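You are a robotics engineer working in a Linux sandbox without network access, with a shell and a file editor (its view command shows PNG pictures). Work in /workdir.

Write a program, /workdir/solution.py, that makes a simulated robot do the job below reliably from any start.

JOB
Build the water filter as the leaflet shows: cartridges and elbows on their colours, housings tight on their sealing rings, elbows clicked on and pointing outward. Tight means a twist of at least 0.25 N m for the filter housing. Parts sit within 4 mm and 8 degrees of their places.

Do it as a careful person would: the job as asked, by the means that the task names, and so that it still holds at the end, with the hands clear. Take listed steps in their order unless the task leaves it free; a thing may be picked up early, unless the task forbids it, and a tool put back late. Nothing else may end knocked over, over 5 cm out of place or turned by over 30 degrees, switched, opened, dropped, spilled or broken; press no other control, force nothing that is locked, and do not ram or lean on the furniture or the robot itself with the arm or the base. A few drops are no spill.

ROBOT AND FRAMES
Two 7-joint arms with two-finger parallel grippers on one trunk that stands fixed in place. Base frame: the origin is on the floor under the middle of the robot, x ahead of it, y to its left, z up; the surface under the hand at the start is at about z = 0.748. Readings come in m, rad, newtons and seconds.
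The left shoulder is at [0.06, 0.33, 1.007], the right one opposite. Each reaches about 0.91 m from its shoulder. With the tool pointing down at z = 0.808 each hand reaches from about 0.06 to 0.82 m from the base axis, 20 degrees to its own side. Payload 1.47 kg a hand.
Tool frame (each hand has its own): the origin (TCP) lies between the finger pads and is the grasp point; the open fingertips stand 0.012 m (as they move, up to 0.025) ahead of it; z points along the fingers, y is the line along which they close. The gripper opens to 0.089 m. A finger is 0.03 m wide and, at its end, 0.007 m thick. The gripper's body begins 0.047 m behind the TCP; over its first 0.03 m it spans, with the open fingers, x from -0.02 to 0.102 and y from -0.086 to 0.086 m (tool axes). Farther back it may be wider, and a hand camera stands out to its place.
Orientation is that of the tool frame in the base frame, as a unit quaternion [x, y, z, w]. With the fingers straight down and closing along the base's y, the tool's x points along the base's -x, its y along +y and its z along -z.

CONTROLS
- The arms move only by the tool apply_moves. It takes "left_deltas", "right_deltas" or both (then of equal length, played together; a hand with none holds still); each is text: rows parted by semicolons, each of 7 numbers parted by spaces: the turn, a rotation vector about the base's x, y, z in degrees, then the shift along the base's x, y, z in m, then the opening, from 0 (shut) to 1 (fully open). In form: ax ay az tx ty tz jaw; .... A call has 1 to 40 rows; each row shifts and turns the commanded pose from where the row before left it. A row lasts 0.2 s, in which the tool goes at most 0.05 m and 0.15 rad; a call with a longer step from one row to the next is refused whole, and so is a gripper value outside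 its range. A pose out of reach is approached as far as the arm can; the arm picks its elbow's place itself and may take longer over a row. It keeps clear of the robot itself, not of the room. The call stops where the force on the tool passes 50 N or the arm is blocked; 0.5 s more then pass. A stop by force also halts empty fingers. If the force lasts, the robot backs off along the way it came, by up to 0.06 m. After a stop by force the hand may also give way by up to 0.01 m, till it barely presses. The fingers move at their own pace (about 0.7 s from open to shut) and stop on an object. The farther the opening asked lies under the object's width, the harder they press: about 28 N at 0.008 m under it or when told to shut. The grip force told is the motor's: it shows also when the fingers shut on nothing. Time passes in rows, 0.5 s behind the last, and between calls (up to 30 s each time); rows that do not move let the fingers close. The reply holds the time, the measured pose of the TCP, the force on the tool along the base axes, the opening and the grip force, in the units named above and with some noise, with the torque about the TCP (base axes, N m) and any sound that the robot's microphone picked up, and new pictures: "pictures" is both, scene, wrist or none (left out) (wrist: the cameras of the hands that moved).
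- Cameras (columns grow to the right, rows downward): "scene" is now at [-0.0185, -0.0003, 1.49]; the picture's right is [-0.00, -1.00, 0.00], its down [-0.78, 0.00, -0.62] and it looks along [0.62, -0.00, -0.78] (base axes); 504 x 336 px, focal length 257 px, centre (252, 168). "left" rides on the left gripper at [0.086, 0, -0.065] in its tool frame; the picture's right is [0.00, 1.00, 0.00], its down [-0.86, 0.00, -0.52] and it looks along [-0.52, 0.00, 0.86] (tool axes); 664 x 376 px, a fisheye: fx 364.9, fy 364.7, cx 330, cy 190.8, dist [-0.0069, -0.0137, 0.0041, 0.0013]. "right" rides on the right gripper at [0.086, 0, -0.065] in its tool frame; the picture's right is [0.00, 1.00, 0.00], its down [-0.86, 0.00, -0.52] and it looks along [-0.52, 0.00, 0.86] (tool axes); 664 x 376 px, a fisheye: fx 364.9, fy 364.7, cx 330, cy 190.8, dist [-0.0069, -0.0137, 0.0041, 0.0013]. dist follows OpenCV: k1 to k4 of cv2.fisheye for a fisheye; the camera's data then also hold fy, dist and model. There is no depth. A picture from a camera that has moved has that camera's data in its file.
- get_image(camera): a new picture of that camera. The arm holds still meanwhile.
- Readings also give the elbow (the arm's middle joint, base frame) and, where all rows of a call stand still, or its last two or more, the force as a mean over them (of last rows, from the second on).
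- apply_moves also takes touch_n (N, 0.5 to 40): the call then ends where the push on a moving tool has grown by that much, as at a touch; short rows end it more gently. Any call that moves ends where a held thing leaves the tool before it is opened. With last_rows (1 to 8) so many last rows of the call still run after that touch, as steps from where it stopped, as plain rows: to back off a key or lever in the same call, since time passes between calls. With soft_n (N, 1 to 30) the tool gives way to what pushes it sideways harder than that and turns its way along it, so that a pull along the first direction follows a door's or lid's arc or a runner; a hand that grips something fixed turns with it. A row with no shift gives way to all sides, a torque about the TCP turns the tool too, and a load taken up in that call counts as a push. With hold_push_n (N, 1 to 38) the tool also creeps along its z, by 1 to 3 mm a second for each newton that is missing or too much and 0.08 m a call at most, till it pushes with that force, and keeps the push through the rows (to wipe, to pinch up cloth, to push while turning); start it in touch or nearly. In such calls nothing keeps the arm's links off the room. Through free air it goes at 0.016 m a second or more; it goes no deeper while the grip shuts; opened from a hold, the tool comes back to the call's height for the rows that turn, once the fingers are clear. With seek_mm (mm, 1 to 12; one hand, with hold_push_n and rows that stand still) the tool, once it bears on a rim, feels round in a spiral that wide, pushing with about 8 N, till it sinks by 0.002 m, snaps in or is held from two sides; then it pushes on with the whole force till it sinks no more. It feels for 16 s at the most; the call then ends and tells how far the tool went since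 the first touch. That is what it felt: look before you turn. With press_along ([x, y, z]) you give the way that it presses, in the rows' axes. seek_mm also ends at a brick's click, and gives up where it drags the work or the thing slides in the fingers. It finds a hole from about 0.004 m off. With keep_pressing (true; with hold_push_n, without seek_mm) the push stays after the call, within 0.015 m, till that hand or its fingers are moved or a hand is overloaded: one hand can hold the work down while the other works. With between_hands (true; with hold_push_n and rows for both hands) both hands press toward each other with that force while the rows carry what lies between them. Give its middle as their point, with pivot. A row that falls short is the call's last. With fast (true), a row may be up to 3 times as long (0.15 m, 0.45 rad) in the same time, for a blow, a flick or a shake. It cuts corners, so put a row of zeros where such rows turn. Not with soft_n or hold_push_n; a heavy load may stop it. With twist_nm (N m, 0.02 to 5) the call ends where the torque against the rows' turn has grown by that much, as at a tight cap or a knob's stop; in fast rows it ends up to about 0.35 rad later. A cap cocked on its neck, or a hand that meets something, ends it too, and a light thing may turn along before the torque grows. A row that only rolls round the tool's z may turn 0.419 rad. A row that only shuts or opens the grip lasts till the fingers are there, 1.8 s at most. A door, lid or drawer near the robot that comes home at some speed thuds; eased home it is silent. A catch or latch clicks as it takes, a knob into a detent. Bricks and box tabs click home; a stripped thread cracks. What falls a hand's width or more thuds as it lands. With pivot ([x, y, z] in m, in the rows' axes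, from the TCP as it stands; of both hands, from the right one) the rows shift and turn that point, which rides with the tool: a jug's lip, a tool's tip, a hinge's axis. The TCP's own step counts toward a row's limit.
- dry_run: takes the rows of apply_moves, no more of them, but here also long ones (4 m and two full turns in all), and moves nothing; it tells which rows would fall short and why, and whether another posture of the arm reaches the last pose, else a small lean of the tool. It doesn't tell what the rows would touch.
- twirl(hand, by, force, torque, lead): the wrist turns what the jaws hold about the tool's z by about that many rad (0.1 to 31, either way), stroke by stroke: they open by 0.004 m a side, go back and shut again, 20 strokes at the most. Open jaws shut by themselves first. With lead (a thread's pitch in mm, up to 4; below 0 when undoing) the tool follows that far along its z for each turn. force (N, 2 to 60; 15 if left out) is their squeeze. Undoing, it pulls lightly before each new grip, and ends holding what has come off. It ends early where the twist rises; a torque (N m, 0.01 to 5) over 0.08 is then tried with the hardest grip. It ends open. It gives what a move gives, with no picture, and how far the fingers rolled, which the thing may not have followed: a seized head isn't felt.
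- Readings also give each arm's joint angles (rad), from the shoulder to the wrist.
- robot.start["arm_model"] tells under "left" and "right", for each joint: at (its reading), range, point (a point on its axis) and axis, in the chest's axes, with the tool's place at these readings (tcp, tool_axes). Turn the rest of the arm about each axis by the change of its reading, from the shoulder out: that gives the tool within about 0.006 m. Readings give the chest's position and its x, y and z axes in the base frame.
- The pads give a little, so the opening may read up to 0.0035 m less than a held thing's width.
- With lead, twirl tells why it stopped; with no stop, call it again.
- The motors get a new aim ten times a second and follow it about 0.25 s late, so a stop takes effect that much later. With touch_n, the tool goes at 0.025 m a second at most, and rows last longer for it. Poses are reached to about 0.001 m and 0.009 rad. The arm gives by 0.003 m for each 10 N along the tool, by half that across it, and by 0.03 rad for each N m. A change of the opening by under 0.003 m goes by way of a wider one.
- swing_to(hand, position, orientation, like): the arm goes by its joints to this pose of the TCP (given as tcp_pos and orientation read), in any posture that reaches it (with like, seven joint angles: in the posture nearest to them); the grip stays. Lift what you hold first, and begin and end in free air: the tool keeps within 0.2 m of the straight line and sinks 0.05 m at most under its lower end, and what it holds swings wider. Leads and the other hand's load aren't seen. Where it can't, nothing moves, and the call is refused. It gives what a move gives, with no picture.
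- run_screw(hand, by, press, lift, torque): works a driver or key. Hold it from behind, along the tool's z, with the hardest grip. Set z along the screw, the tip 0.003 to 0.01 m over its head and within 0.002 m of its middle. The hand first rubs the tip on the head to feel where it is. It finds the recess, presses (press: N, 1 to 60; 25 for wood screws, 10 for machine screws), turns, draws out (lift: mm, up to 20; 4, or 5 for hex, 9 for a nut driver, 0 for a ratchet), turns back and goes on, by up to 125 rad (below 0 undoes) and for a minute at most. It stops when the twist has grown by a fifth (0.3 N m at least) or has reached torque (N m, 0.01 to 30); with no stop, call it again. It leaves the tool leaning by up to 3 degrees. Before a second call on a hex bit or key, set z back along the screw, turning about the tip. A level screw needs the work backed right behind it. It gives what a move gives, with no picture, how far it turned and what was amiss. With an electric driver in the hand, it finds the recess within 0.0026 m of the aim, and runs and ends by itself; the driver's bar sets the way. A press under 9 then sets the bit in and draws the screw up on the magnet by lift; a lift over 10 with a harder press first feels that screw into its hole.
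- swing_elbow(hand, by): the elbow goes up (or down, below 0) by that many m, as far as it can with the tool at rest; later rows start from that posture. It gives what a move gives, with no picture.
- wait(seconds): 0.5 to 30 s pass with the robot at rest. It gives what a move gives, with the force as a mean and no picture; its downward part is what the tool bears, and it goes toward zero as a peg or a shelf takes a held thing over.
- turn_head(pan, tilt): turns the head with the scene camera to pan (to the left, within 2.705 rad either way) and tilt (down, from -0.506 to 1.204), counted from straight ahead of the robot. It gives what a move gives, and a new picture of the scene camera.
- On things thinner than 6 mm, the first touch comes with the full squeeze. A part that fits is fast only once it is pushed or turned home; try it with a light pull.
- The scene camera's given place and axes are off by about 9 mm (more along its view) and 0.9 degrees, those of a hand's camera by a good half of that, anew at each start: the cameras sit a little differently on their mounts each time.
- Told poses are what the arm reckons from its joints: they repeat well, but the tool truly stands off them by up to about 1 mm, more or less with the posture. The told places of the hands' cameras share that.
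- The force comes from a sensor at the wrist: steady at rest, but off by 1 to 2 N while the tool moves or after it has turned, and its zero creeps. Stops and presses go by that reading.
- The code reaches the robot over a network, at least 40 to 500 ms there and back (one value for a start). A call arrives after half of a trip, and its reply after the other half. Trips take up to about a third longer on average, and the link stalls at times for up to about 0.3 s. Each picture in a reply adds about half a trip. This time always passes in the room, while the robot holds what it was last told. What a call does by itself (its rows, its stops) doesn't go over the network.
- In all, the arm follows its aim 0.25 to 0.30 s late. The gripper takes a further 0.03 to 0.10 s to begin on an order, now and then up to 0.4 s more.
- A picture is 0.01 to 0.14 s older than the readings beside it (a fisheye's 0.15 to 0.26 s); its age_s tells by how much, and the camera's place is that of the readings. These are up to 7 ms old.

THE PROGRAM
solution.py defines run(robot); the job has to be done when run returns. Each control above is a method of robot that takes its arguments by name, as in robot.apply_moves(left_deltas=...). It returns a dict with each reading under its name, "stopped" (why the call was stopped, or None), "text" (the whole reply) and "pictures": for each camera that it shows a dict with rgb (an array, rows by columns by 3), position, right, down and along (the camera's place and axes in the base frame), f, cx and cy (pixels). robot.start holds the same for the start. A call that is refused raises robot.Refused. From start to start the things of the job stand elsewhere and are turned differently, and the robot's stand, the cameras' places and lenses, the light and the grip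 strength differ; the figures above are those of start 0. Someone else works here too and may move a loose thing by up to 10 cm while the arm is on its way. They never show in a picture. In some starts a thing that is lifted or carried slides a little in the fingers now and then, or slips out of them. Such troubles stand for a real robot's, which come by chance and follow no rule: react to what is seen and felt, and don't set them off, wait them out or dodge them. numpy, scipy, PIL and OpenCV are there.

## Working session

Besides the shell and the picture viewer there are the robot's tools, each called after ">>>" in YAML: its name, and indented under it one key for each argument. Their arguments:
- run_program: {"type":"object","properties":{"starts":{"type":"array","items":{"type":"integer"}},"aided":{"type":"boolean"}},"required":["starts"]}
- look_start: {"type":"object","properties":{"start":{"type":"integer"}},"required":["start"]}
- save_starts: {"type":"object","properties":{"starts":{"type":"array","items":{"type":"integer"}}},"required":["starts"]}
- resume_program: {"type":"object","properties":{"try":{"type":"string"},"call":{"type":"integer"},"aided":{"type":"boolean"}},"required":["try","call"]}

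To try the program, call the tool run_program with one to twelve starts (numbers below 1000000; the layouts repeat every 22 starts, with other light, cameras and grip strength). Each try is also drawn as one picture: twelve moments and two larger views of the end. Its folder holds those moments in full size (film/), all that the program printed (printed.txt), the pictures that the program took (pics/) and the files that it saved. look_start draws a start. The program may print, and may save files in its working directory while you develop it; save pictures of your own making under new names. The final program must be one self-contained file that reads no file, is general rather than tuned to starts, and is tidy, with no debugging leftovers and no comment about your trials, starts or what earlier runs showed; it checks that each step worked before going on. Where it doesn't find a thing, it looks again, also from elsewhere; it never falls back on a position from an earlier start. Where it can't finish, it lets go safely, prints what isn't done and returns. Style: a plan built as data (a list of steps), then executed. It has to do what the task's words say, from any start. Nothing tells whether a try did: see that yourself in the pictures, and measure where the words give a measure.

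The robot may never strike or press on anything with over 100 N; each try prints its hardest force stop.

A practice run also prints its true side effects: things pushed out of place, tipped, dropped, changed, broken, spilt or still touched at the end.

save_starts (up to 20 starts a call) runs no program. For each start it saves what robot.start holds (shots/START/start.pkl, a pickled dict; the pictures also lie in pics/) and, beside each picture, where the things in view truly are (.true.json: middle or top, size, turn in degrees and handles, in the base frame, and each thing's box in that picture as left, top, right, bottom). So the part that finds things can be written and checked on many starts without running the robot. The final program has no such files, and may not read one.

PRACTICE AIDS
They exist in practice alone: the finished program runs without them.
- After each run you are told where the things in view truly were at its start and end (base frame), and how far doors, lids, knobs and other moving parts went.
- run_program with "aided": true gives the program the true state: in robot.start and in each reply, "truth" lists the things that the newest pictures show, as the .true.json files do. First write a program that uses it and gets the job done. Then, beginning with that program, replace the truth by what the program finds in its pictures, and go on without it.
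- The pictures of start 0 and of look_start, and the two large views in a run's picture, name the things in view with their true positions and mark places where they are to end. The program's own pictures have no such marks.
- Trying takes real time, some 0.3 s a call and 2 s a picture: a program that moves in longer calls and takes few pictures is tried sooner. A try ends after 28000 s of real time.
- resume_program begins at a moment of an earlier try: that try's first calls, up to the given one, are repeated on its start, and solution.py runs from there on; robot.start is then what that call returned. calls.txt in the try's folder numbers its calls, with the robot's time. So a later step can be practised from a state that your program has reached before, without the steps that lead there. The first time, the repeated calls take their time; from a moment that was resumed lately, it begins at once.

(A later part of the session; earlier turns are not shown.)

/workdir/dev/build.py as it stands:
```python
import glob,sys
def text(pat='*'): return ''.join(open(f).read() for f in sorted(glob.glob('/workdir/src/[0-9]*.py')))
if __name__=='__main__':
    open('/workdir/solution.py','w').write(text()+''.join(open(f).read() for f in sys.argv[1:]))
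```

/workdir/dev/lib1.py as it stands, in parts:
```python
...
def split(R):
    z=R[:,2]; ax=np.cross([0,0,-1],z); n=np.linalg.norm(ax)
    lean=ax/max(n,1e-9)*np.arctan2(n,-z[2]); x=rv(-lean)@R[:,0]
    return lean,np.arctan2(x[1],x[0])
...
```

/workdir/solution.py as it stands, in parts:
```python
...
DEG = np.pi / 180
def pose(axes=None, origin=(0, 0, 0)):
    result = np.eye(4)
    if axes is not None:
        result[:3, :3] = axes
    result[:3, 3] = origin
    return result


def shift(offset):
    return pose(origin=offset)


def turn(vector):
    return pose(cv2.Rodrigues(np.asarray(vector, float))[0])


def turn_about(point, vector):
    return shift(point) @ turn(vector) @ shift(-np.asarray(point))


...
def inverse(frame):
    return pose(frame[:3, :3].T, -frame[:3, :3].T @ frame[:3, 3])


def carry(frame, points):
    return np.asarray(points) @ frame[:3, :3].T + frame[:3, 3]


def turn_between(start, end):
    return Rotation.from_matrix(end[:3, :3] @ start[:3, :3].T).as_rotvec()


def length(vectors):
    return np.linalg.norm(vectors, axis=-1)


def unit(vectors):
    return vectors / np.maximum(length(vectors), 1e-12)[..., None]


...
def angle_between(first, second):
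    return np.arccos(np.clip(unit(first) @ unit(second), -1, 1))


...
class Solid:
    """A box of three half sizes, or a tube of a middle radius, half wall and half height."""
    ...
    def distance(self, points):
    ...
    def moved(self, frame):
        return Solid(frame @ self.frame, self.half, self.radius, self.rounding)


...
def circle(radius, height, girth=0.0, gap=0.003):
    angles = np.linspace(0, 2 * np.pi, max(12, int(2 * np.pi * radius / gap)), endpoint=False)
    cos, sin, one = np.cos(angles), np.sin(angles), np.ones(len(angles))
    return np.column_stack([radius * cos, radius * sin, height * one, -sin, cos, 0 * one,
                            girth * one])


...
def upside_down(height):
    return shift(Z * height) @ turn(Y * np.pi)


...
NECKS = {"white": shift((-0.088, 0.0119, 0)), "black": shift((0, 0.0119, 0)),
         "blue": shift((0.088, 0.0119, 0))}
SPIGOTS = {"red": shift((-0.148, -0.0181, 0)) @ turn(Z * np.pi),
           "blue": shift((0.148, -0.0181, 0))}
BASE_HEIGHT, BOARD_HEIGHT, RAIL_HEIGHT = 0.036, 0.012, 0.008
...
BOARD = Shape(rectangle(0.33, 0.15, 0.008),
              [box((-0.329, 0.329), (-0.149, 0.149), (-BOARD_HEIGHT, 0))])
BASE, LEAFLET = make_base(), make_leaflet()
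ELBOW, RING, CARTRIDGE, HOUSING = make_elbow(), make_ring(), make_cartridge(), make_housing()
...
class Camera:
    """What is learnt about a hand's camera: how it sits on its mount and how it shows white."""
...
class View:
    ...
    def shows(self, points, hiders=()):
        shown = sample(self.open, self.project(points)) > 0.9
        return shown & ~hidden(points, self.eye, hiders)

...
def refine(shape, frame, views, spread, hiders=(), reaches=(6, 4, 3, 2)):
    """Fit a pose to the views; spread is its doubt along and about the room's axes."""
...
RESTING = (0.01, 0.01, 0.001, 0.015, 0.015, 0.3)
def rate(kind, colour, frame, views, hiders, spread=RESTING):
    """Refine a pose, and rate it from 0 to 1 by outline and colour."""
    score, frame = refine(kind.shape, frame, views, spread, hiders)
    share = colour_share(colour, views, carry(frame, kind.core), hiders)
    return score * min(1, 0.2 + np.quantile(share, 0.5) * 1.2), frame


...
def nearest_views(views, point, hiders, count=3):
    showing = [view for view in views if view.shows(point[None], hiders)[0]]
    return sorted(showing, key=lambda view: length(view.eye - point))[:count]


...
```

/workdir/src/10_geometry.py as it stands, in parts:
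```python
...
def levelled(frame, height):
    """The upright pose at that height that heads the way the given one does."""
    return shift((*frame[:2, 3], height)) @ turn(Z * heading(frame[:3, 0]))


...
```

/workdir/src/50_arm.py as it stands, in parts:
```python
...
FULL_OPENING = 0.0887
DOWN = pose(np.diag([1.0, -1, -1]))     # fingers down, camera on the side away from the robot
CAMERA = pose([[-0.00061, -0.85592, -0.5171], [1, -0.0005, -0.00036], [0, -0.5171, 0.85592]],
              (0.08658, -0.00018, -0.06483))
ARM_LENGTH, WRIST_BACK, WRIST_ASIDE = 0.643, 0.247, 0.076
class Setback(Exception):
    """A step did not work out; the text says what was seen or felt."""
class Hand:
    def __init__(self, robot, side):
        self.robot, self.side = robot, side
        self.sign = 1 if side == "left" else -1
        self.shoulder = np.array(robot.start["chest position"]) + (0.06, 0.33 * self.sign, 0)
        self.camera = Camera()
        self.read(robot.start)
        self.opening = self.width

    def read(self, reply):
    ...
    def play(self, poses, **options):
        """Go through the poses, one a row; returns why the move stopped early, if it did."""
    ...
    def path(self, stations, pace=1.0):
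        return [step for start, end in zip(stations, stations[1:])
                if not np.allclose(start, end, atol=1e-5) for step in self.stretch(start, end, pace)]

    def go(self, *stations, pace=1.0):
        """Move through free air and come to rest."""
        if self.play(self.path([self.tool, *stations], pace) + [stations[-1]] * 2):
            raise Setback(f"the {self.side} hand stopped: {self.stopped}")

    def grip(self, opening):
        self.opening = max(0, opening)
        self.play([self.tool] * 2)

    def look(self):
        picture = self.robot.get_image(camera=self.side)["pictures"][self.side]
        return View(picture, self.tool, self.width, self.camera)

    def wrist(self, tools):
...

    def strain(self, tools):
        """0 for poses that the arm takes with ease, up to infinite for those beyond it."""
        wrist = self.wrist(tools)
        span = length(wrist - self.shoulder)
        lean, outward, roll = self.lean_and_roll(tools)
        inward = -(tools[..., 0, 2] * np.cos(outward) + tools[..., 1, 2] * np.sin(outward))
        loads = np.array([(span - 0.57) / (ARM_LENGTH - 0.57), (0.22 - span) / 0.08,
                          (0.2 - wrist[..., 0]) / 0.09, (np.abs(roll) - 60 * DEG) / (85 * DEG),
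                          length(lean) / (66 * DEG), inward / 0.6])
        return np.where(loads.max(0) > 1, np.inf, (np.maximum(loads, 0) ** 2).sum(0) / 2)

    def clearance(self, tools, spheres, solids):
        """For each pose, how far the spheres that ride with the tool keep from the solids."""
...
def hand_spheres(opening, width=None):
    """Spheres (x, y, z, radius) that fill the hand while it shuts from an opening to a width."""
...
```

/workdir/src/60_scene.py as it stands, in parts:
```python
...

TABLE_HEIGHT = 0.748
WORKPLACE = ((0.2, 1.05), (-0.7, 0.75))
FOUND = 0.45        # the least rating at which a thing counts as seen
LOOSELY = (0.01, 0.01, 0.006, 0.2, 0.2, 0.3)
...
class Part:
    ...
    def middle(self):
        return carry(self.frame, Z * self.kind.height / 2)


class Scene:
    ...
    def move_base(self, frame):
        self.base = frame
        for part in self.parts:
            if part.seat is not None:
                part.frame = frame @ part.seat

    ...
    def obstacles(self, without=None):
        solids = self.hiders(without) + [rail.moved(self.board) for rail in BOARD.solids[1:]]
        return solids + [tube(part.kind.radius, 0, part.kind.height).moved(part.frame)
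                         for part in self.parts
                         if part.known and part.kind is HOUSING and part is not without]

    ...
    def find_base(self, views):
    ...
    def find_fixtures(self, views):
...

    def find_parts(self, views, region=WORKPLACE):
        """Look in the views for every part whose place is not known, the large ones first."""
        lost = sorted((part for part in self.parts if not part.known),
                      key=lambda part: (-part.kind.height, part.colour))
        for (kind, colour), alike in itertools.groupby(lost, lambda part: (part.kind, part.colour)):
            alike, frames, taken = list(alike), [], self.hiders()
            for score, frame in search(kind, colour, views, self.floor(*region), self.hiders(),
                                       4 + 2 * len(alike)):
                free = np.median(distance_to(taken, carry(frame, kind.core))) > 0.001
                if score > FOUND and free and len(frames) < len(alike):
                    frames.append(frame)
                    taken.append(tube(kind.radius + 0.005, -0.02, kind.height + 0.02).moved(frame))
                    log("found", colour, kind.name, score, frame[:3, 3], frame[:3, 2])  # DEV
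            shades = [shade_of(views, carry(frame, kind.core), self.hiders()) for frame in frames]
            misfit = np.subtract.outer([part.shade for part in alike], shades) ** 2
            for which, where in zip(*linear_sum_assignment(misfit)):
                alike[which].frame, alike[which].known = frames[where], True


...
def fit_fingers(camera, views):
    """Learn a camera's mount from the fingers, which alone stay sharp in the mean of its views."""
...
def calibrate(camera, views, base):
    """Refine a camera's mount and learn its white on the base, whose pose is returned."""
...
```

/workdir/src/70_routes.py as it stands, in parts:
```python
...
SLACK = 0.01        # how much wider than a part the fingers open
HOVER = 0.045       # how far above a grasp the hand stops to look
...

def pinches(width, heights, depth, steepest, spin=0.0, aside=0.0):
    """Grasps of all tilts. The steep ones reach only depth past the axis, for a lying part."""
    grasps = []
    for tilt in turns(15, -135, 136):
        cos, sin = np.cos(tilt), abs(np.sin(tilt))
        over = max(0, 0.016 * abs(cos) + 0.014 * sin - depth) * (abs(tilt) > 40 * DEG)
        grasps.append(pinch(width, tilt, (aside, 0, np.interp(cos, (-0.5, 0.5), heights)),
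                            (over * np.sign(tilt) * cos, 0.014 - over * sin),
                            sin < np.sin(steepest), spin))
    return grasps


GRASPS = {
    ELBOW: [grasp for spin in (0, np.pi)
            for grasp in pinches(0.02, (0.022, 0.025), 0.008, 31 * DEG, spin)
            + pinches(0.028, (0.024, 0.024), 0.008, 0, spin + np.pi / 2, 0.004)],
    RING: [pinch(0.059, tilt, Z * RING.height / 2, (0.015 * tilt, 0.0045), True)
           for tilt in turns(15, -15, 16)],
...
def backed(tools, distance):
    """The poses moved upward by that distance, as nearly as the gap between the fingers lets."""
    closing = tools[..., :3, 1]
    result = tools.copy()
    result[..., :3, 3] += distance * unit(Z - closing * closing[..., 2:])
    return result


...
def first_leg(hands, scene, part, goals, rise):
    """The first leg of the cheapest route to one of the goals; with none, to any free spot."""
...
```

```bash
cd /workdir && python - <<'E'
p='src/70_routes.py'; s=open(p).read()
s=s.replace('''def pinches(width, heights, depth, steepest, spin=0.0, aside=0.0):''','''def pinches(width, heights, depth, steepest, spin=0.0, aside=0.0, cost=0.0):''')
s=s.replace("sin < np.sin(steepest), spin))","sin < np.sin(steepest), spin, cost))")
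s=s.replace('''    ELBOW: [grasp for spin in (0, np.pi)
            for grasp in pinches(0.02, (0.022, 0.025), 0.008, 31 * DEG, spin)
            + pinches(0.028, (0.024, 0.024), 0.008, 0, spin + np.pi / 2, 0.004)],
''','''    ELBOW: list(elbow_grasps()),
''')
s=s.replace('''GRASPS = {''','''def elbow_grasps():
    """An elbow is pinched by its cheeks, or between its back and the tip of its spout."""
    for side, (height, cost) in itertools.product((0, np.pi), ((0.024, 0), (0.029, 1))):
        yield from pinches(0.02, [height] * 2, 0.008, 31 * DEG, side, 0, cost)
        for spin in (80 * DEG, 100 * DEG):
            yield from pinches(0.028, [height] * 2, 0.008, 0, side + spin, 0.004, cost + 0.5)


GRASPS = {''')
open(p,'w').write(s)
p='src/50_arm.py'; s=open(p).read()
s=s.replace('''    def grip(self, opening):''','''    def settle(self, goal, point=(0, 0, 0)):
        """Correct the pose until that point of the tool's frame stands where the goal has it."""
        for _ in range(3):
            if length(carry(self.tool, point) - carry(goal, point)) < 0.0006:
                break
            self.go(goal)

    def feel(self, goal, force, step=0.002):
        """Move in a straight line until the force grows by that much; returns whether it did."""
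        offset = goal[:3, 3] - self.tool[:3, 3]
        shares = np.linspace(1, 0, int(length(offset) / step) + 2)[1:]
        return bool(self.play([shift(-share * offset) @ goal for share in shares] + [goal],
                              touch_n=force))

    def unwind(self):
        """Roll the wrist away from the end of its range, where its winding is in doubt."""
        wrist = self.robot.start[f"{self.side}_joint angles"][6]
        self.play([turn_about(self.tool[:3, 3], -Z * self.sign * wrist * share)
                   for share in np.linspace(0, 0.15, 6)])

    def grip(self, opening):''')
s=s.replace('''    def strain(self, tools):''','''    def within_reach(self, tool):
        """The pose, drawn toward the shoulder as far as the length of the arm asks."""
        inward = 0.005 * unit((self.shoulder - tool[:3, 3]) * (1, 1, 0))
        while length(self.wrist(tool) - self.shoulder) > ARM_LENGTH:
            tool = shift(inward) @ tool
        return tool

    def strain(self, tools):''')
s=s.replace('''        self.camera = Camera()
''','''        self.parking = shift((0.3, 0.42 * self.sign, 1.05)) @ DOWN
        self.camera = Camera()
''')
open(p,'w').write(s)
E
cat > src/80_handling.py <<'E'


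# ---------------------------------------------------------------------------
# Looking round, taking parts, carrying them and setting them down
# ---------------------------------------------------------------------------

TRAVEL_HEIGHT = 0.875       # whatever travels stays above the tallest loose part
LOOKING_DOWN = turn(-Y * 31 * DEG) @ DOWN
SURVEYS = [{"left": [(0.48, 0.36), (0.72, 0.36), (0.72, 0.12), (0.48, 0.12)],
            "right": [(0.48, -0.32), (0.72, -0.32), (0.72, -0.08), (0.48, -0.08)]},
           {"left": [(0.38, 0.48), (0.6, 0.5), (0.8, 0.46), (0.79, 0.22), (0.6, 0.2), (0.38, 0.16)],
            "right": [(0.38, -0.44), (0.6, -0.46), (0.8, -0.42), (0.79, -0.14), (0.6, -0.04),
                      (0.38, -0.14)]}]
CLOSE = (12, 8, 5, 3, 2)    # how far, in pixels, edges are looked for in a close view
IN_HAND = (0.003, 0.0007, 0.003, 0.02, 0.1, 0.02)


def viewpoint(point, axes, distance):
    """The tool pose with those axes whose camera looks at the point from that distance."""
    return shift(point) @ axes @ shift(-carry(CAMERA, Z * distance))


class Handler:
    """Works with one hand at a time; the other waits at its parking place."""

    def __init__(self, robot, parts):
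        self.hands = [Hand(robot, side) for side in ("left", "right")]
        self.scene = Scene(parts)
        self.hand = self.hands[1]
        self.held = None        # the part in the hand
        self.in_hand = None     # its pose in the tool's frame

    def use(self, hand):
        if hand is not self.hand:
            self.travel(self.hand.parking)
            self.hand = hand

    def spheres(self):
        spheres = hand_spheres(max(self.hand.opening, self.hand.width))
        if self.held is None:
            return spheres
        kind = self.held.kind
        rims = np.vstack([circle(kind.radius, z, gap=1) for z in np.linspace(0, kind.height, 4)])
        return np.vstack([spheres, np.c_[carry(self.in_hand, rims[:, :3]), np.zeros(len(rims))]])

    def travel(self, goal):
        """Go up, across at the lowest height that is clear, and down to the goal."""
        hand, spheres, solids = self.hand, self.spheres(), self.scene.obstacles(self.held)

        def raised(tool, level):
            lowest = np.min(carry(tool, spheres[:, :3])[:, 2] - spheres[:, 3])
            return hand.within_reach(shift(Z * max(0, level - lowest)) @ tool)

        for level in np.arange(TRAVEL_HEIGHT, 1.06, 0.02):
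            stations = [raised(hand.tool, level), raised(goal, level)]
            across = np.array(stations + hand.path(stations, 0.5))
            if hand.clearance(across, spheres, solids).min() > 0.012:
                return hand.go(*stations, goal)
        raise Setback("no clear way was found for the hand")

    def look_from(self, tool):
        self.hand.opening = FULL_OPENING
        self.travel(self.hand.within_reach(tool))
        return self.hand.look()

    def look_down(self, places, height=0.42):
        return [self.look_from(viewpoint((x, y, TABLE_HEIGHT), LOOKING_DOWN, height))
                for x, y in places]

    def get_to_know(self):
        """Look over the table with both hands, learn their cameras and find everything."""
        scene, views = self.scene, []
        for hand in self.hands:
            hand.unwind()
        for hand in self.hands:
            self.use(hand)
            own = self.look_down(SURVEYS[0][hand.side])
            if scene.base is None:
                fit_fingers(hand.camera, own)
                scene.find_base(own)
            slanted = (turn(-Z * 20 * DEG * hand.sign) @ turn(-Y * 15 * DEG)
                       @ turn(-Z * 110 * DEG * hand.sign) @ DOWN)
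            own.append(self.look_from(viewpoint(scene.base[:3, 3] + Y * 0.05 * hand.sign, slanted, 0.27)))
            scene.move_base(calibrate(hand.camera, own, levelled(scene.base, BASE_TOP)))
            views += own
        scene.find_fixtures(views)
        scene.find_parts(views)
        self.find_lost()

    def find_lost(self):
        """Look for the parts whose place is not known: nearby first, then all over the table."""
        scene = self.scene
        for part in scene.parts:
            if not part.known and part.frame is not None:
                x, y = part.middle[:2]
                views = self.look_down([(x - 0.06, y + 0.07 * side) for side in (-1, 1)], 0.34)
                scene.review(views)
                scene.find_parts(views, ((x - 0.17, x + 0.17), (y - 0.2, y + 0.2)))
        views = []
        for survey in SURVEYS:
            for hand in sorted(self.hands, key=lambda hand: hand is not self.hand):
                if all(part.known for part in scene.parts):
                    return
                self.use(hand)
                views += self.look_down(survey[hand.side])
                scene.review(views)
                scene.find_parts(views)

    def confirm(self, part, view, spread=RESTING):
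        """Refine a part's pose in a close view; returns how far it was from where it was thought."""
        before = part.middle
        score, frame = rate(part.kind, part.colour, part.frame, [view], self.scene.hiders(part),
                            spread, reaches=CLOSE)
        log("confirm", part.name, score, 1000 * (frame[:3, 3] - part.frame[:3, 3]), turn_between(part.frame, frame) / DEG, truth_error(part, frame))  # DEV
        if score < FOUND:
            part.known = False
            raise Setback(f"the {part.name} was not seen where it was expected")
        part.frame = frame
        return length(part.middle - before)

    def take(self, part, leg):
        self.use(leg.hand)
        hand, grasp = self.hand, inverse(part.frame) @ leg.start
        hand.opening = leg.grasp.width + SLACK
        self.travel(backed(leg.start, HOVER))
        if self.confirm(part, hand.look()) > 0.006:
            raise Setback(f"the {part.name} stood elsewhere than thought")
        goal = part.frame @ grasp
        if hand.feel(goal, 5, 0.005) and length(hand.tool[:3, 3] - goal[:3, 3]) > 0.003:
            part.known = False
            raise Setback(f"the fingers met something on their way to the {part.name}")
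        hand.settle(goal)
        hand.grip(0)
        if abs(hand.width - leg.grasp.width) > 0.004:
            part.known = False
            raise Setback(f"the fingers shut to {hand.width:.3f} m on the {part.name}")
        self.held, self.in_hand = part, inverse(hand.tool) @ part.frame
        hand.go(backed(hand.tool, HOVER))

    def inspect(self):
        """Measure how the part sits in the hand; returns the view."""
        hand, part = self.hand, self.held
        view = hand.look()
        score, part.frame = rate(part.kind, part.colour, hand.tool @ self.in_hand, [view], (), IN_HAND,
                                 reaches=CLOSE, axes=hand.tool[:3, :3])
        change = inverse(hand.tool) @ part.frame @ inverse(self.in_hand)  # DEV
        log("inspect", part.name, score, 1000 * change[:3, 3], turn_between(pose(), change) / DEG, truth_error(part, part.frame))  # DEV
        if score < 0.2:
            raise Setback(f"the {part.name} was not made out between the fingers")
        self.in_hand = inverse(hand.tool) @ part.frame
        return view

    def tool_for(self, goal):
        """The tool pose that brings the held part to the goal; a round one keeps its spin."""
        frame = self.hand.tool @ self.in_hand
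        if self.held.kind.round:
            tip = unit(np.cross(frame[:3, 2], goal[:3, 2])) * angle_between(frame[:3, 2], goal[:3, 2])
            goal = pose((turn(tip) @ frame)[:3, :3], goal[:3, 3])
        return goal @ inverse(self.in_hand)

    def let_go(self):
        hand = self.hand
        self.held.frame, self.held = hand.tool @ self.in_hand, None
        hand.grip(hand.width + SLACK)
        hand.go(hand.within_reach(backed(hand.tool, HOVER)), pace=0.5)

    def set_down(self, goal):
        self.travel(backed(goal @ inverse(self.in_hand), 0.025))
        self.inspect()
        tool = self.tool_for(goal)
        self.hand.go(shift(Z * 0.008) @ tool)
        if not self.hand.feel(shift(-Z * 0.006) @ tool, 2.5, 0.0015):
            raise Setback(f"the {self.held.name} met no ground")
        self.let_go()

    def fetch(self, part, goals, rise):
        """Bring the part to rise above one of the goals, held so that it can be fitted."""
        for _ in range(6):
            leg = first_leg(self.hands, self.scene, part, goals, rise)
            if leg is None:
                self.make_room(part)
                continue
            self.take(part, leg)
            if leg.last:
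                return self.travel(backed(leg.end, rise))
            self.set_down(leg.end @ inverse(leg.grasp.tool))
        raise Setback(f"no way was found to bring the {part.name} to the base")

    def make_room(self, part):
        """Move the nearest loose neighbour of a part out of the way."""
        loose = [other for other in self.scene.parts
                 if other.known and other.seat is None and other is not part]
        for other in sorted(loose, key=lambda other: length(other.middle - part.middle))[:3]:
            leg = first_leg(self.hands, self.scene, other, [], 0)
            if leg is not None:
                self.take(other, leg)
                return self.set_down(leg.end @ inverse(leg.grasp.tool))
        raise Setback(f"the {part.name} cannot be gripped where it is")
E
python - <<'E'
p='/workdir/src/80_handling.py'; s=open(p).read()
s=s.replace('''        hand, grasp = self.hand, inverse(part.frame) @ leg.start
        hand.opening''','''        hand, part.frame = self.hand, leg.start @ inverse(leg.grasp.tool)
        hand.opening''').replace("goal = part.frame @ grasp","goal = part.frame @ leg.grasp.tool")
open(p,'w').write(s)
p='/workdir/src/60_scene.py'; s=open(p).read()
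s=s.replace('''TABLE_HEIGHT = 0.748
''','''TABLE_HEIGHT = 0.748
BASE_TOP = TABLE_HEIGHT + BOARD_HEIGHT + BASE_HEIGHT
''')
s=s.replace('''        solids = self.hiders(without) + [rail.moved(self.board) for rail in BOARD.solids[1:]]
''','''        solids = self.hiders(without)
        solids += [rail.moved(self.board) for rail in BOARD.solids[1:] if self.board is not None]
''')
s=s.replace('''    def find_parts(self, views''','''    def review(self, views):
        """Give up the place of each loose part that the views should show there but do not."""
        for part in self.parts:
            if part.known and part.seat is None:
                hiders, core = self.hiders(part), carry(part.frame, part.kind.core)
                showing = [view for view in nearest_views(views, part.middle, hiders)
                           if view.shows(core, hiders).all() and length(view.eye - part.middle) < 0.48]
                if showing:
                    score, _ = rate(part.kind, part.colour, part.frame, showing, hiders)
                    log("review", part.name, score)  # DEV
                    part.known = score > 0.7 * FOUND

    def find_parts(self, views''')
open(p,'w').write(s)
E
cat > src/15_dev.py <<'E'


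import pickle, base64, time  # DEV
DEV = {"calls": 0, "truth": [], "t": 0, "pics": 0}  # DEV
def log(*items):  # DEV
    text = " ".join(np.array2string(i, precision=4 if np.abs(i).max(initial=0) < 1.2 else 1, suppress_small=True, max_line_width=200) if isinstance(i, np.ndarray) else f"{i:.4g}" if isinstance(i, (float, np.floating)) else str(i) for i in items)  # DEV
    print(text, file=None if globals().get("OFFLINE") else open("log.txt", "a"))  # DEV
def true_of(name, point):  # DEV
    things = [t for t in DEV["truth"] if name in t["name"]]  # DEV
    return min(things, key=lambda t: length(np.array(t["centre"]) - point)) if things else None  # DEV
def truth_error(part, frame):  # DEV
    point = carry(frame, (0.0036 * (part.kind.name == "elbow"), 0, part.kind.height / 2))  # DEV
    t = true_of(part.kind.name, point)  # DEV
    return "" if t is None else f"TRUE err {np.round(1000 * (point - t['centre']), 1)} at {t['centre']} tilt {t['tilt']}/{angle_between(frame[:3, 2], Z) / DEG:.1f} yaw {t['yaw']}"  # DEV
class Spy:  # DEV
    def __init__(self, robot):  # DEV
        self._robot, self.start, self.Refused = robot, robot.start, robot.Refused  # DEV
    def __getattr__(self, name):  # DEV
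        def call(**kw):  # DEV
            r = getattr(self._robot, name)(**kw)  # DEV
            DEV["calls"] += 1  # DEV
            if "truth" in r: DEV["truth"] = r["truth"]  # DEV
            h = "left" if "left_deltas" in kw else "right" if "right_deltas" in kw else kw.get("hand")  # DEV
            if h and "t" in r:  # DEV
                DEV["t"] = r["t"]  # DEV
                ex = {k: v for k, v in r.items() if not (k.startswith(("left_", "right_", "chest", "head", "stopped")) or k in ("t", "text", "pictures", "truth") or "joints allow" in k)}  # DEV
                ex.update({k: v for k, v in r.items() if k.startswith(h) and k[len(h) + 1:] not in ("tcp_pos", "orientation", "contact_force", "moment", "width", "grasp_force", "joint angles", "elbow") and "joints allow" not in k and "mean" not in k})  # DEV
                log(f"  #{DEV['calls']} t{r['t']:.0f} {h[0]} n{kw.get(h + '_deltas', '').count(';') + 1}", {k: v for k, v in kw.items() if "deltas" not in k} or "", "p", r[h + "_tcp_pos"], "F", r[h + "_contact_force"], "M", r[h + "_moment"], "w", r[h + "_width"], r[h + "_grasp_force"], "ez", round(r[h + "_elbow"][2], 2), (r["stopped"] or "").split("; the commanded")[0], ex or "")  # DEV
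            else:  # DEV
                log(f"  #{DEV['calls']} {name}")  # DEV
            return r  # DEV
        return call  # DEV
def dev_state(w):  # DEV
    s = w.scene  # DEV
    return dict(base=s.base, board=s.board, leaflet=s.leaflet, table=s.table and (s.table.frame, s.table.half), parts=[(p.frame, p.known, p.seat) for p in s.parts], cams=[(h.camera.mount, h.camera.white, h.opening) for h in w.hands], hand=w.hands.index(w.hand), held=w.held and s.parts.index(w.held), in_hand=w.in_hand, tool=w.hand.tool, width=w.hand.width, truth=DEV["truth"], step=DEV.get("step"), calls=DEV["calls"])  # DEV
def dev_save(w):  # DEV
    if not globals().get("OFFLINE"): pickle.dump(dev_state(w), open("states.pkl", "ab"))  # DEV
def dev_restore(w, d):  # DEV
    s = w.scene  # DEV
    s.base, s.board, s.leaflet, s.table = d["base"], d["board"], d["leaflet"], d["table"] and Solid(*d["table"])  # DEV
    for p, v in zip(s.parts, d["parts"]): p.frame, p.known, p.seat = v  # DEV
    for h, v in zip(w.hands, d["cams"]): h.camera.mount, h.camera.white, h.opening = v  # DEV
    w.hand, w.held, w.in_hand, DEV["calls"] = w.hands[d["hand"]], None if d["held"] is None else s.parts[d["held"]], d["in_hand"], d["calls"]  # DEV
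E
python - <<'E'
p='/workdir/src/50_arm.py'; s=open(p).read()
s=s.replace('''["pictures"][self.side]
''','''["pictures"][self.side]
        dev_save(DEV["worker"])  # DEV
''')
open(p,'w').write(s)
E
cat > src/85_fitting.py <<'E'


# ---------------------------------------------------------------------------
# Fitting the parts on the base
# ---------------------------------------------------------------------------

# Heights of a part's lower end above the top of the base: where it is home, where it first
# meets its seat, and where it is brought to.
HEIGHTS = {ELBOW: (0.001, 0.016, 0.032), RING: (0.0, 0.0175, 0.036),
           CARTRIDGE: (0.001, 0.0236, 0.038), HOUSING: (0.004, 0.0175, 0.096)}
ON_BOARD = (0.004, 0.004, 0.001, 0.004, 0.004, 0.02)


class Fitter(Handler):
    def sight_base(self, view):
        scene = self.scene
        score, frame = refine(BASE.shape, scene.base, [view], ON_BOARD, scene.hiders(BASE), CLOSE)
        t = true_of("base", frame[:3, 3])  # DEV
        log("sight base", score, 1000 * (frame[:3, 3] - scene.base[:3, 3]), turn_between(scene.base, frame) / DEG, t and f"TRUE err {np.round(1000 * (frame[:3, 3] - t['centre'] - 0.006 * Z), 1)} {t['centre']} {t['yaw']}")  # DEV
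        if score < FOUND:
            raise Setback("the filter base was not seen where it was expected")
        scene.move_base(levelled(frame, BASE_TOP))
        return frame

    def line_up(self, place, height):
        """Bring the held part to that height over a place on the base, as one picture shows both."""
        base = self.sight_base(self.inspect())
        goal = levelled(base @ place, (base @ place)[2, 3] + height)
        self.aim = self.tool_for(goal)
        log("line up", 1000 * (goal[:3, 3] - self.held.frame[:3, 3]))  # DEV
        self.hand.go(self.aim, pace=0.3)
        self.hand.settle(self.aim, self.in_hand[:3, 3])
        return shift(-Z * height) @ self.aim

    def bring(self, part, place):
        home, entry, over = HEIGHTS[part.kind]
        goals = [self.scene.base @ place @ shift(Z * (home + 0.008))]
        if part.kind is CARTRIDGE:
            goals.append(goals[0] @ upside_down(part.kind.height))
        self.fetch(part, goals, over - home - 0.008)
        if (self.hand.tool @ self.in_hand)[2, 2] < 0:
            self.in_hand = self.in_hand @ upside_down(part.kind.height)
E
cat > dev/x1.py <<'E'

def parts(): return [Part('red elbow',ELBOW,'red'),Part('blue elbow',ELBOW,'blue'),Part('white cartridge',CARTRIDGE,'grey',-.2),Part('black cartridge',CARTRIDGE,'grey',-1.7),Part('blue cartridge',CARTRIDGE,'blue')]+[Part('ring',RING,'dark line') for _ in range(3)]+[Part('housing',HOUSING,'pale') for _ in range(3)]
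def verify(w,part,place):
    view=w.hand.look(); b=w.sight_base(view)
    sc,f=rate(part.kind,part.colour,b@place@shift(Z*HEIGHTS[part.kind][0]),[view],w.scene.hiders(part),(.002,.002,.006,.1,.1,.2),reaches=CLOSE)
    d=inverse(b@place)@f; log('VERIFY',part.name,sc,1000*d[:3,3],turn_between(pose(),d)/DEG,truth_error(part,f))
    part.seat=place@shift(Z*HEIGHTS[part.kind][0]); w.scene.move_base(w.scene.base)
def run(robot):
    w=DEV['worker']=Fitter(Spy(robot),parts()); P=w.scene.parts
    w.get_to_know()
    def h(zero): log('   height',1000*(w.hand.tool@w.in_hand-zero@w.in_hand)[:3,3],truth_error(w.held,w.hand.tool@w.in_hand))
    ring=min(P[5:8],key=lambda p:length(p.middle-(w.scene.base@NECKS['blue'])[:3,3]))
    hou=min(P[8:],key=lambda p:p.frame[2,2])
    for part,place in((P[0],SPIGOTS['red']),(P[1],SPIGOTS['blue']),(ring,NECKS['blue']),(P[4],NECKS['blue']),(hou,NECKS['blue'])):
      log('=====',part.name)
      try:
        home,entry,over=HEIGHTS[part.kind]
        w.bring(part,place); hand=w.hand
        if part.kind is HOUSING: w.line_up(place,.088)
        else: w.line_up(place,entry+.004)
        if part.kind is HOUSING: hand.feel(shift(-Z*.066)@w.aim,4,.005)
        zero=w.line_up(place,entry+.003); h(zero)
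        if part.kind is ELBOW:
            hand.feel(shift(Z*-.002)@zero,4); h(zero)
            for f in(8,14,20):
                hand.play([hand.tool]*6,hold_push_n=f,press_along=[0,0,-1]); h(zero)
            log(hand.text)
            hand.feel(shift(Z*.005)@hand.tool,3,.001); h(zero)
        elif part.kind is RING:
            low=np.min(carry(zero,hand_spheres(hand.width)[:,:3])[:,2])-.002-(zero@w.in_hand)[2,3]
            hand.feel(shift(Z*(.001-low))@zero,2.5); h(zero)
        elif part.kind is CARTRIDGE:
            hand.feel(shift(Z*-.003)@zero,3); h(zero)
        else:
            hand.feel(shift(Z*0)@zero,3); h(zero); w.inspect(); return
        w.let_go(); verify(w,part,place)
      except Setback as e:
        log('SETBACK',e); print(part.name,e); return
E
python dev/build.py dev/x1.py; python -c "import ast;ast.parse(open('/workdir/solution.py').read())"; cd dev; export OMP_NUM_THREADS=1 OPENBLAS_NUM_THREADS=1; python t_plan.py | cut -c1-110
```

```text
0 leaflet [0.305 0.   ] | e l0(0.1,1.5) | e r0(0.1,1.6) | r l0(0.9,1.3) | r l0(0.9,1.5) | r r0(0.9,1.5) | c l1
1 leaflet [ 0.283 -0.024] | e NONE | e l0(1.9,1.9) | r l0(1.2,1.3) | r l0(1.2,1.4) | r l0(1.0,1.7) | c l-45 | 
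2 leaflet [0.305 0.   ] | e r30 l0(0.0,1.4) | e l15(1.8,1.9) | r l0(1.0,1.3) | r l0(1.0,1.6) | r r0(1.0,1.5) |
3 leaflet [0.302 0.012] | e r15 l15(0.0,1.4) | e r60 r0(0.0,1.5) | r l15(1.2,2.5) | r r15(1.1,2.5) | r r0(1.2,
4 leaflet [ 0.3   -0.044] | e l30(1.8,0.1) l0(0.0,1.5) | e l-30(0.3,1.9) | r l0(1.1,1.5) | r l0(1.0,1.8) | r l
5 leaflet [0.305 0.   ] | e l0(0.0,1.6) | e l15 r0(0.0,1.4) | r l0(1.0,1.4) | r l0(1.0,1.6) | r r0(1.0,1.4) | 
6 leaflet [0.28  0.007] | e l-15(0.1,1.6) | e r60 r0(0.0,1.4) | r l0(1.0,1.4) | r l0(1.0,1.7) | r r0(1.0,1.5) 
7 leaflet [ 0.272 -0.006] | e r30(0.3,1.5) | e r0(0.0,1.5) | r l0(0.9,1.6) | r r0(2.9,1.4) | r r0(1.1,1.3) | c
8 leaflet [0.305 0.   ] | e l0(0.0,1.5) | e r30(1.0,1.5) | r l0(0.9,1.4) | r l0(0.9,1.6) | r r0(0.9,1.6) | c l
9 leaflet [0.296 0.026] | e l0(0.0,1.5) | e l15(0.2,1.4) | r l0(1.0,1.3) | r l0(1.0,1.3) | r l0(1.0,1.5) | c l
10 leaflet [ 0.276 -0.017] | e r60 l0(0.0,1.5) | e l60 l15(0.0,1.5) | r l0(1.1,1.3) | r l0(1.1,1.4) | r l0(1.0
11 leaflet [0.298 0.008] | e r90 l60 l0(0.0,1.4) | e r15(0.8,1.7) | r l0(1.0,1.3) | r l0(1.0,1.5) | r r0(1.1,1
12 leaflet [0.305 0.   ] | e r15 l0(0.0,1.4) | e l0(0.0,2.2) | r l0(0.9,1.3) | r l0(0.9,1.4) | r l0(0.9,1.7) |
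13 leaflet [0.305 0.   ] | e l-15(0.1,1.5) | e l15 r15(0.0,1.5) | r l0(0.9,1.7) | r l15(1.0,2.5) | r r15(1.0,2
14 leaflet [0.305 0.   ] | e r0 l0(0.0,1.5) | e l45 r15(0.0,1.4) | r l0(1.0,1.6) | r l15(1.0,2.5) | r r15(1.0,
15 leaflet [0.305 0.   ] | e l0(0.0,1.6) | e r30(0.8,1.5) | r l0(1.0,1.4) | r l0(1.0,1.6) | r r0(1.0,1.4) | c 
16 leaflet [0.305 0.   ] | e l0(0.0,1.5) | e l15(0.2,1.5) | r l0(2.0,1.3) | r l0(1.2,1.3) | r l0(1.3,1.6) | c 
17 leaflet [0.28  0.057] | e r-15(0.9,1.9) | e r15(0.3,1.5) | r l0(1.0,1.5) | r r0(1.0,1.4) | r r0(1.0,1.3) | 
18 leaflet [ 0.282 -0.066] | e r0 l0(0.0,1.5) | e l30 l15(0.0,1.6) | r l0(1.0,1.4) | r l0(1.1,1.5) | r l0(1.0,
19 leaflet [0.304 0.012] | e r30 l0(0.0,1.5) | e l-15(0.9,2.0) | r l0(1.0,1.5) | r l0(2.6,1.6) | r l15(1.0,2.5
20 leaflet [0.305 0.   ] | e r15(1.5,0.0) l0(0.0,1.4) | e l0 r0(0.0,1.4) | r l0(0.9,1.4) | r r0(0.9,1.6) | r r
21 leaflet [0.279 0.002] | e r15(0.0,1.4) | e l0(0.3,1.5) | r l0(1.0,1.5) | r l0(1.0,1.3) | r l0(1.0,1.3) | c 
```

>>> run_program:
  starts: [0,3,10,7]
  aided: true

```text
start 0: the program crashed; ended at 0 s after 1 calls; force stops 0; side effects: none; picture: runs/009_start0/film.png
truly, at the start (base frame, m): filter base middle [0.67, 0.04, 0.79], turned -90.0 degrees; sealing ring middle [0.525, 0.13, 0.77], turned -90.0 degrees; white filter cartridge middle [0.761, 0.141, 0.8], turned -176.0 degrees; sealing ring middle [0.525, 0.04, 0.77], turned -90.0 degrees; black filter cartridge middle [0.72, 0.405, 0.788], turned 33.0 degrees; sealing ring middle [0.525, -0.05, 0.77], turned -90.0 degrees; blue filter cartridge middle [0.478, 0.206, 0.8], turned 113.0 degrees; filter housing middle [0.405, -0.138, 0.777], turned 96.0 degrees; filter housing middle [0.757, -0.178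, 0.809], turned 81.0 degrees; filter housing middle [0.556, -0.289, 0.809], turned -146.0 degrees; red elbow connector middle [0.45, -0.033, 0.764], turned -12.0 degrees; blue elbow connector middle [0.439, 0.12, 0.764], turned 0.0 degrees; green draining board middle [0.62, 0.04, 0.758], turned -90.0 degrees
truly, at the end (base frame, m): filter base middle [0.67, 0.04, 0.79], turned -90.0 degrees; sealing ring middle [0.525, 0.13, 0.77], turned -90.0 degrees; white filter cartridge middle [0.761, 0.141, 0.8], turned -176.0 degrees; sealing ring middle [0.525, 0.04, 0.77], turned -90.0 degrees; black filter cartridge middle [0.72, 0.405, 0.788], turned 33.0 degrees; sealing ring middle [0.525, -0.05, 0.77], turned -90.0 degrees; blue filter cartridge middle [0.478, 0.206, 0.8], turned 113.0 degrees; filter housing middle [0.405, -0.138, 0.777], turned 96.0 degrees; filter housing middle [0.757, -0.178, 0.809], turned 81.0 degrees; filter housing middle [0.556, -0.289, 0.809], turned -146.0 degrees; red elbow connector middle [0.45, -0.033, 0.764], turned -12.0 degrees; blue elbow connector middle [0.439, 0.12, 0.764], turned 0.0 degrees; green draining board middle [0.62, 0.04, 0.758], turned -90.0 degrees
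Traceback (most recent call last):
  File "solution.py", line 1404, in run
    w.get_to_know()
    ~~~~~~~~~~~~~^^
  File "solution.py", line 1228, in get_to_know
    hand.unwind()
    ~~~~~~~~~~~^^
  File "solution.py", line 792, in unwind
    self.play([turn_about(self.tool[:3, 3], -Z * self.sign * wrist * share)
    ~~~~~~~~~^^^^^^^^^^^^^^^^^^^^^^^^^^^^^^^^^^^^^^^^^^^^^^^^^^^^^^^^^^^^^^
  File "solution.py", line 743, in play
    self.read(self.robot.apply_moves(**self.rows(poses[first:first + 41]), **options))
              ~~~~~~~~~~~~~~~~~~~~~~^^^^^^^^^^^^^^^^^^^^^^^^^^^^^^^^^^^^^^^^^^^^^^^^^
  File "solution.py", line 174, in call
    r = getattr(self._robot, name)(**kw)  # DEV
Refused: row 1 steps farther than a row can; nothing moved

start 3: the program crashed; ended at 0 s after 1 calls; force stops 0; side effects: none; picture: runs/009_start3/film.png
truly, at the start (base frame, m): filter base middle [0.715, -0.051, 0.79], turned -87.0 degrees; sealing ring middle [0.566, 0.031, 0.77], turned -87.0 degrees; white filter cartridge middle [0.452, -0.076, 0.766], turned -83.0 degrees; sealing ring middle [0.57, -0.059, 0.77], turned -87.0 degrees; black filter cartridge middle [0.772, 0.356, 0.788], turned 49.0 degrees; sealing ring middle [0.575, -0.149, 0.77], turned -87.0 degrees; blue filter cartridge middle [0.633, 0.218, 0.8], turned -102.0 degrees; filter housing middle [0.738, -0.417, 0.797], turned -77.0 degrees; filter housing middle [0.618, -0.335, 0.809], turned 30.0 degrees; filter housing middle [0.46, -0.283, 0.778], turned -80.0 degrees; red elbow connector middle [0.743, -0.284, 0.776], turned 37.0 degrees; blue elbow connector middle [0.483, 0.09, 0.757], turned -85.0 degrees; green draining board middle [0.665, -0.054, 0.758], turned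 -87.0 degrees
truly, at the end (base frame, m): filter base middle [0.715, -0.051, 0.79], turned -87.0 degrees; sealing ring middle [0.566, 0.031, 0.77], turned -87.0 degrees; white filter cartridge middle [0.452, -0.076, 0.766], turned -83.0 degrees; sealing ring middle [0.57, -0.059, 0.77], turned -87.0 degrees; black filter cartridge middle [0.772, 0.356, 0.788], turned 49.0 degrees; sealing ring middle [0.575, -0.149, 0.77], turned -87.0 degrees; blue filter cartridge middle [0.633, 0.218, 0.8], turned -102.0 degrees; filter housing middle [0.738, -0.417, 0.797], turned -77.0 degrees; filter housing middle [0.618, -0.335, 0.809], turned 30.0 degrees; filter housing middle [0.46, -0.283, 0.778], turned -80.0 degrees; red elbow connector middle [0.743, -0.284, 0.776], turned 37.0 degrees; blue elbow connector middle [0.483, 0.09, 0.757], turned -85.0 degrees; green draining board middle [0.665, -0.054, 0.758], turned -87.0 degrees
Traceback (most recent call last):
  File "solution.py", line 1404, in run
    w.get_to_know()
    ~~~~~~~~~~~~~^^
  File "solution.py", line 1228, in get_to_know
    hand.unwind()
    ~~~~~~~~~~~^^
  File "solution.py", line 792, in unwind
    self.play([turn_about(self.tool[:3, 3], -Z * self.sign * wrist * share)
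    ~~~~~~~~~^^^^^^^^^^^^^^^^^^^^^^^^^^^^^^^^^^^^^^^^^^^^^^^^^^^^^^^^^^^^^^
  File "solution.py", line 743, in play
    self.read(self.robot.apply_moves(**self.rows(poses[first:first + 41]), **options))
              ~~~~~~~~~~~~~~~~~~~~~~^^^^^^^^^^^^^^^^^^^^^^^^^^^^^^^^^^^^^^^^^^^^^^^^^
  File "solution.py", line 174, in call
    r = getattr(self._robot, name)(**kw)  # DEV
Refused: row 1 steps farther than a row can; nothing moved

start 10: the program crashed; ended at 0 s after 1 calls; force stops 0; side effects: none; picture: runs/009_start10/film.png
truly, at the start (base frame, m): filter base middle [0.67, 0.09, 0.79], turned -90.0 degrees; sealing ring middle [0.525, 0.18, 0.77], turned -90.0 degrees; white filter cartridge middle [0.492, 0.361, 0.8], turned -97.0 degrees; sealing ring middle [0.525, 0.09, 0.77], turned -90.0 degrees; black filter cartridge middle [0.435, 0.298, 0.788], turned 148.0 degrees; sealing ring middle [0.525, 0.0, 0.77], turned -90.0 degrees; blue filter cartridge middle [0.574, 0.332, 0.8], turned -160.0 degrees; filter housing middle [0.437, 0.054, 0.797], turned -45.0 degrees; filter housing middle [0.484, -0.191, 0.809], turned -169.0 degrees; filter housing middle [0.725, -0.132, 0.809], turned -90.0 degrees; red elbow connector middle [0.575, -0.263, 0.757], turned 2.0 degrees; blue elbow connector middle [0.538, 0.437, 0.757], turned -171.0 degrees; green draining board middle [0.62, 0.09, 0.758], turned -90.0 degrees
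truly, at the end (base frame, m): filter base middle [0.67, 0.09, 0.79], turned -90.0 degrees; sealing ring middle [0.525, 0.18, 0.77], turned -90.0 degrees; white filter cartridge middle [0.492, 0.361, 0.8], turned -97.0 degrees; sealing ring middle [0.525, 0.09, 0.77], turned -90.0 degrees; black filter cartridge middle [0.435, 0.298, 0.788], turned 148.0 degrees; sealing ring middle [0.525, 0.0, 0.77], turned -90.0 degrees; blue filter cartridge middle [0.574, 0.332, 0.8], turned -160.0 degrees; filter housing middle [0.437, 0.054, 0.797], turned -45.0 degrees; filter housing middle [0.484, -0.191, 0.809], turned -169.0 degrees; filter housing middle [0.725, -0.132, 0.809], turned -90.0 degrees; red elbow connector middle [0.575, -0.263, 0.757], turned 2.0 degrees; blue elbow connector middle [0.538, 0.437, 0.757], turned -171.0 degrees; green draining board middle [0.62, 0.09, 0.758], turned -90.0 degrees
Traceback (most recent call last):
  File "solution.py", line 1404, in run
    w.get_to_know()
    ~~~~~~~~~~~~~^^
  File "solution.py", line 1228, in get_to_know
    hand.unwind()
    ~~~~~~~~~~~^^
  File "solution.py", line 792, in unwind
    self.play([turn_about(self.tool[:3, 3], -Z * self.sign * wrist * share)
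    ~~~~~~~~~^^^^^^^^^^^^^^^^^^^^^^^^^^^^^^^^^^^^^^^^^^^^^^^^^^^^^^^^^^^^^^
  File "solution.py", line 743, in play
    self.read(self.robot.apply_moves(**self.rows(poses[first:first + 41]), **options))
              ~~~~~~~~~~~~~~~~~~~~~~^^^^^^^^^^^^^^^^^^^^^^^^^^^^^^^^^^^^^^^^^^^^^^^^^
  File "solution.py", line 174, in call
    r = getattr(self._robot, name)(**kw)  # DEV
Refused: row 1 steps farther than a row can; nothing moved

start 7: the program crashed; ended at 0 s after 1 calls; force stops 0; side effects: none; picture: runs/009_start7/film.png
truly, at the start (base frame, m): filter base middle [0.67, -0.06, 0.79], turned -90.0 degrees; sealing ring middle [0.525, 0.03, 0.77], turned -90.0 degrees; white filter cartridge middle [0.5, 0.221, 0.8], turned 45.0 degrees; sealing ring middle [0.525, -0.06, 0.77], turned -90.0 degrees; black filter cartridge middle [0.608, 0.302, 0.788], turned -67.0 degrees; sealing ring middle [0.525, -0.15, 0.77], turned -90.0 degrees; blue filter cartridge middle [0.525, 0.108, 0.8], turned -69.0 degrees; filter housing middle [0.54, -0.376, 0.809], turned 57.0 degrees; filter housing middle [0.403, -0.26, 0.777], turned -85.0 degrees; filter housing middle [0.823, -0.389, 0.777], turned -109.0 degrees; red elbow connector middle [0.646, -0.271, 0.776], turned -77.0 degrees; blue elbow connector middle [0.44, -0.104, 0.764], turned 17.0 degrees; green draining board middle [0.62, -0.06, 0.758], turned -90.0 degrees
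truly, at the end (base frame, m): filter base middle [0.67, -0.06, 0.79], turned -90.0 degrees; sealing ring middle [0.525, 0.03, 0.77], turned -90.0 degrees; white filter cartridge middle [0.5, 0.221, 0.8], turned 45.0 degrees; sealing ring middle [0.525, -0.06, 0.77], turned -90.0 degrees; black filter cartridge middle [0.608, 0.302, 0.788], turned -67.0 degrees; sealing ring middle [0.525, -0.15, 0.77], turned -90.0 degrees; blue filter cartridge middle [0.525, 0.108, 0.8], turned -69.0 degrees; filter housing middle [0.54, -0.376, 0.809], turned 57.0 degrees; filter housing middle [0.403, -0.26, 0.777], turned -85.0 degrees; filter housing middle [0.823, -0.389, 0.777], turned -109.0 degrees; red elbow connector middle [0.646, -0.271, 0.776], turned -77.0 degrees; blue elbow connector middle [0.44, -0.104, 0.764], turned 17.0 degrees; green draining board middle [0.62, -0.06, 0.758], turned -90.0 degrees
Traceback (most recent call last):
  File "solution.py", line 1404, in run
    w.get_to_know()
    ~~~~~~~~~~~~~^^
  File "solution.py", line 1228, in get_to_know
    hand.unwind()
    ~~~~~~~~~~~^^
  File "solution.py", line 792, in unwind
    self.play([turn_about(self.tool[:3, 3], -Z * self.sign * wrist * share)
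    ~~~~~~~~~^^^^^^^^^^^^^^^^^^^^^^^^^^^^^^^^^^^^^^^^^^^^^^^^^^^^^^^^^^^^^^
  File "solution.py", line 743, in play
    self.read(self.robot.apply_moves(**self.rows(poses[first:first + 41]), **options))
              ~~~~~~~~~~~~~~~~~~~~~~^^^^^^^^^^^^^^^^^^^^^^^^^^^^^^^^^^^^^^^^^^^^^^^^^
  File "solution.py", line 174, in call
    r = getattr(self._robot, name)(**kw)  # DEV
Refused: row 1 steps farther than a row can; nothing moved
```

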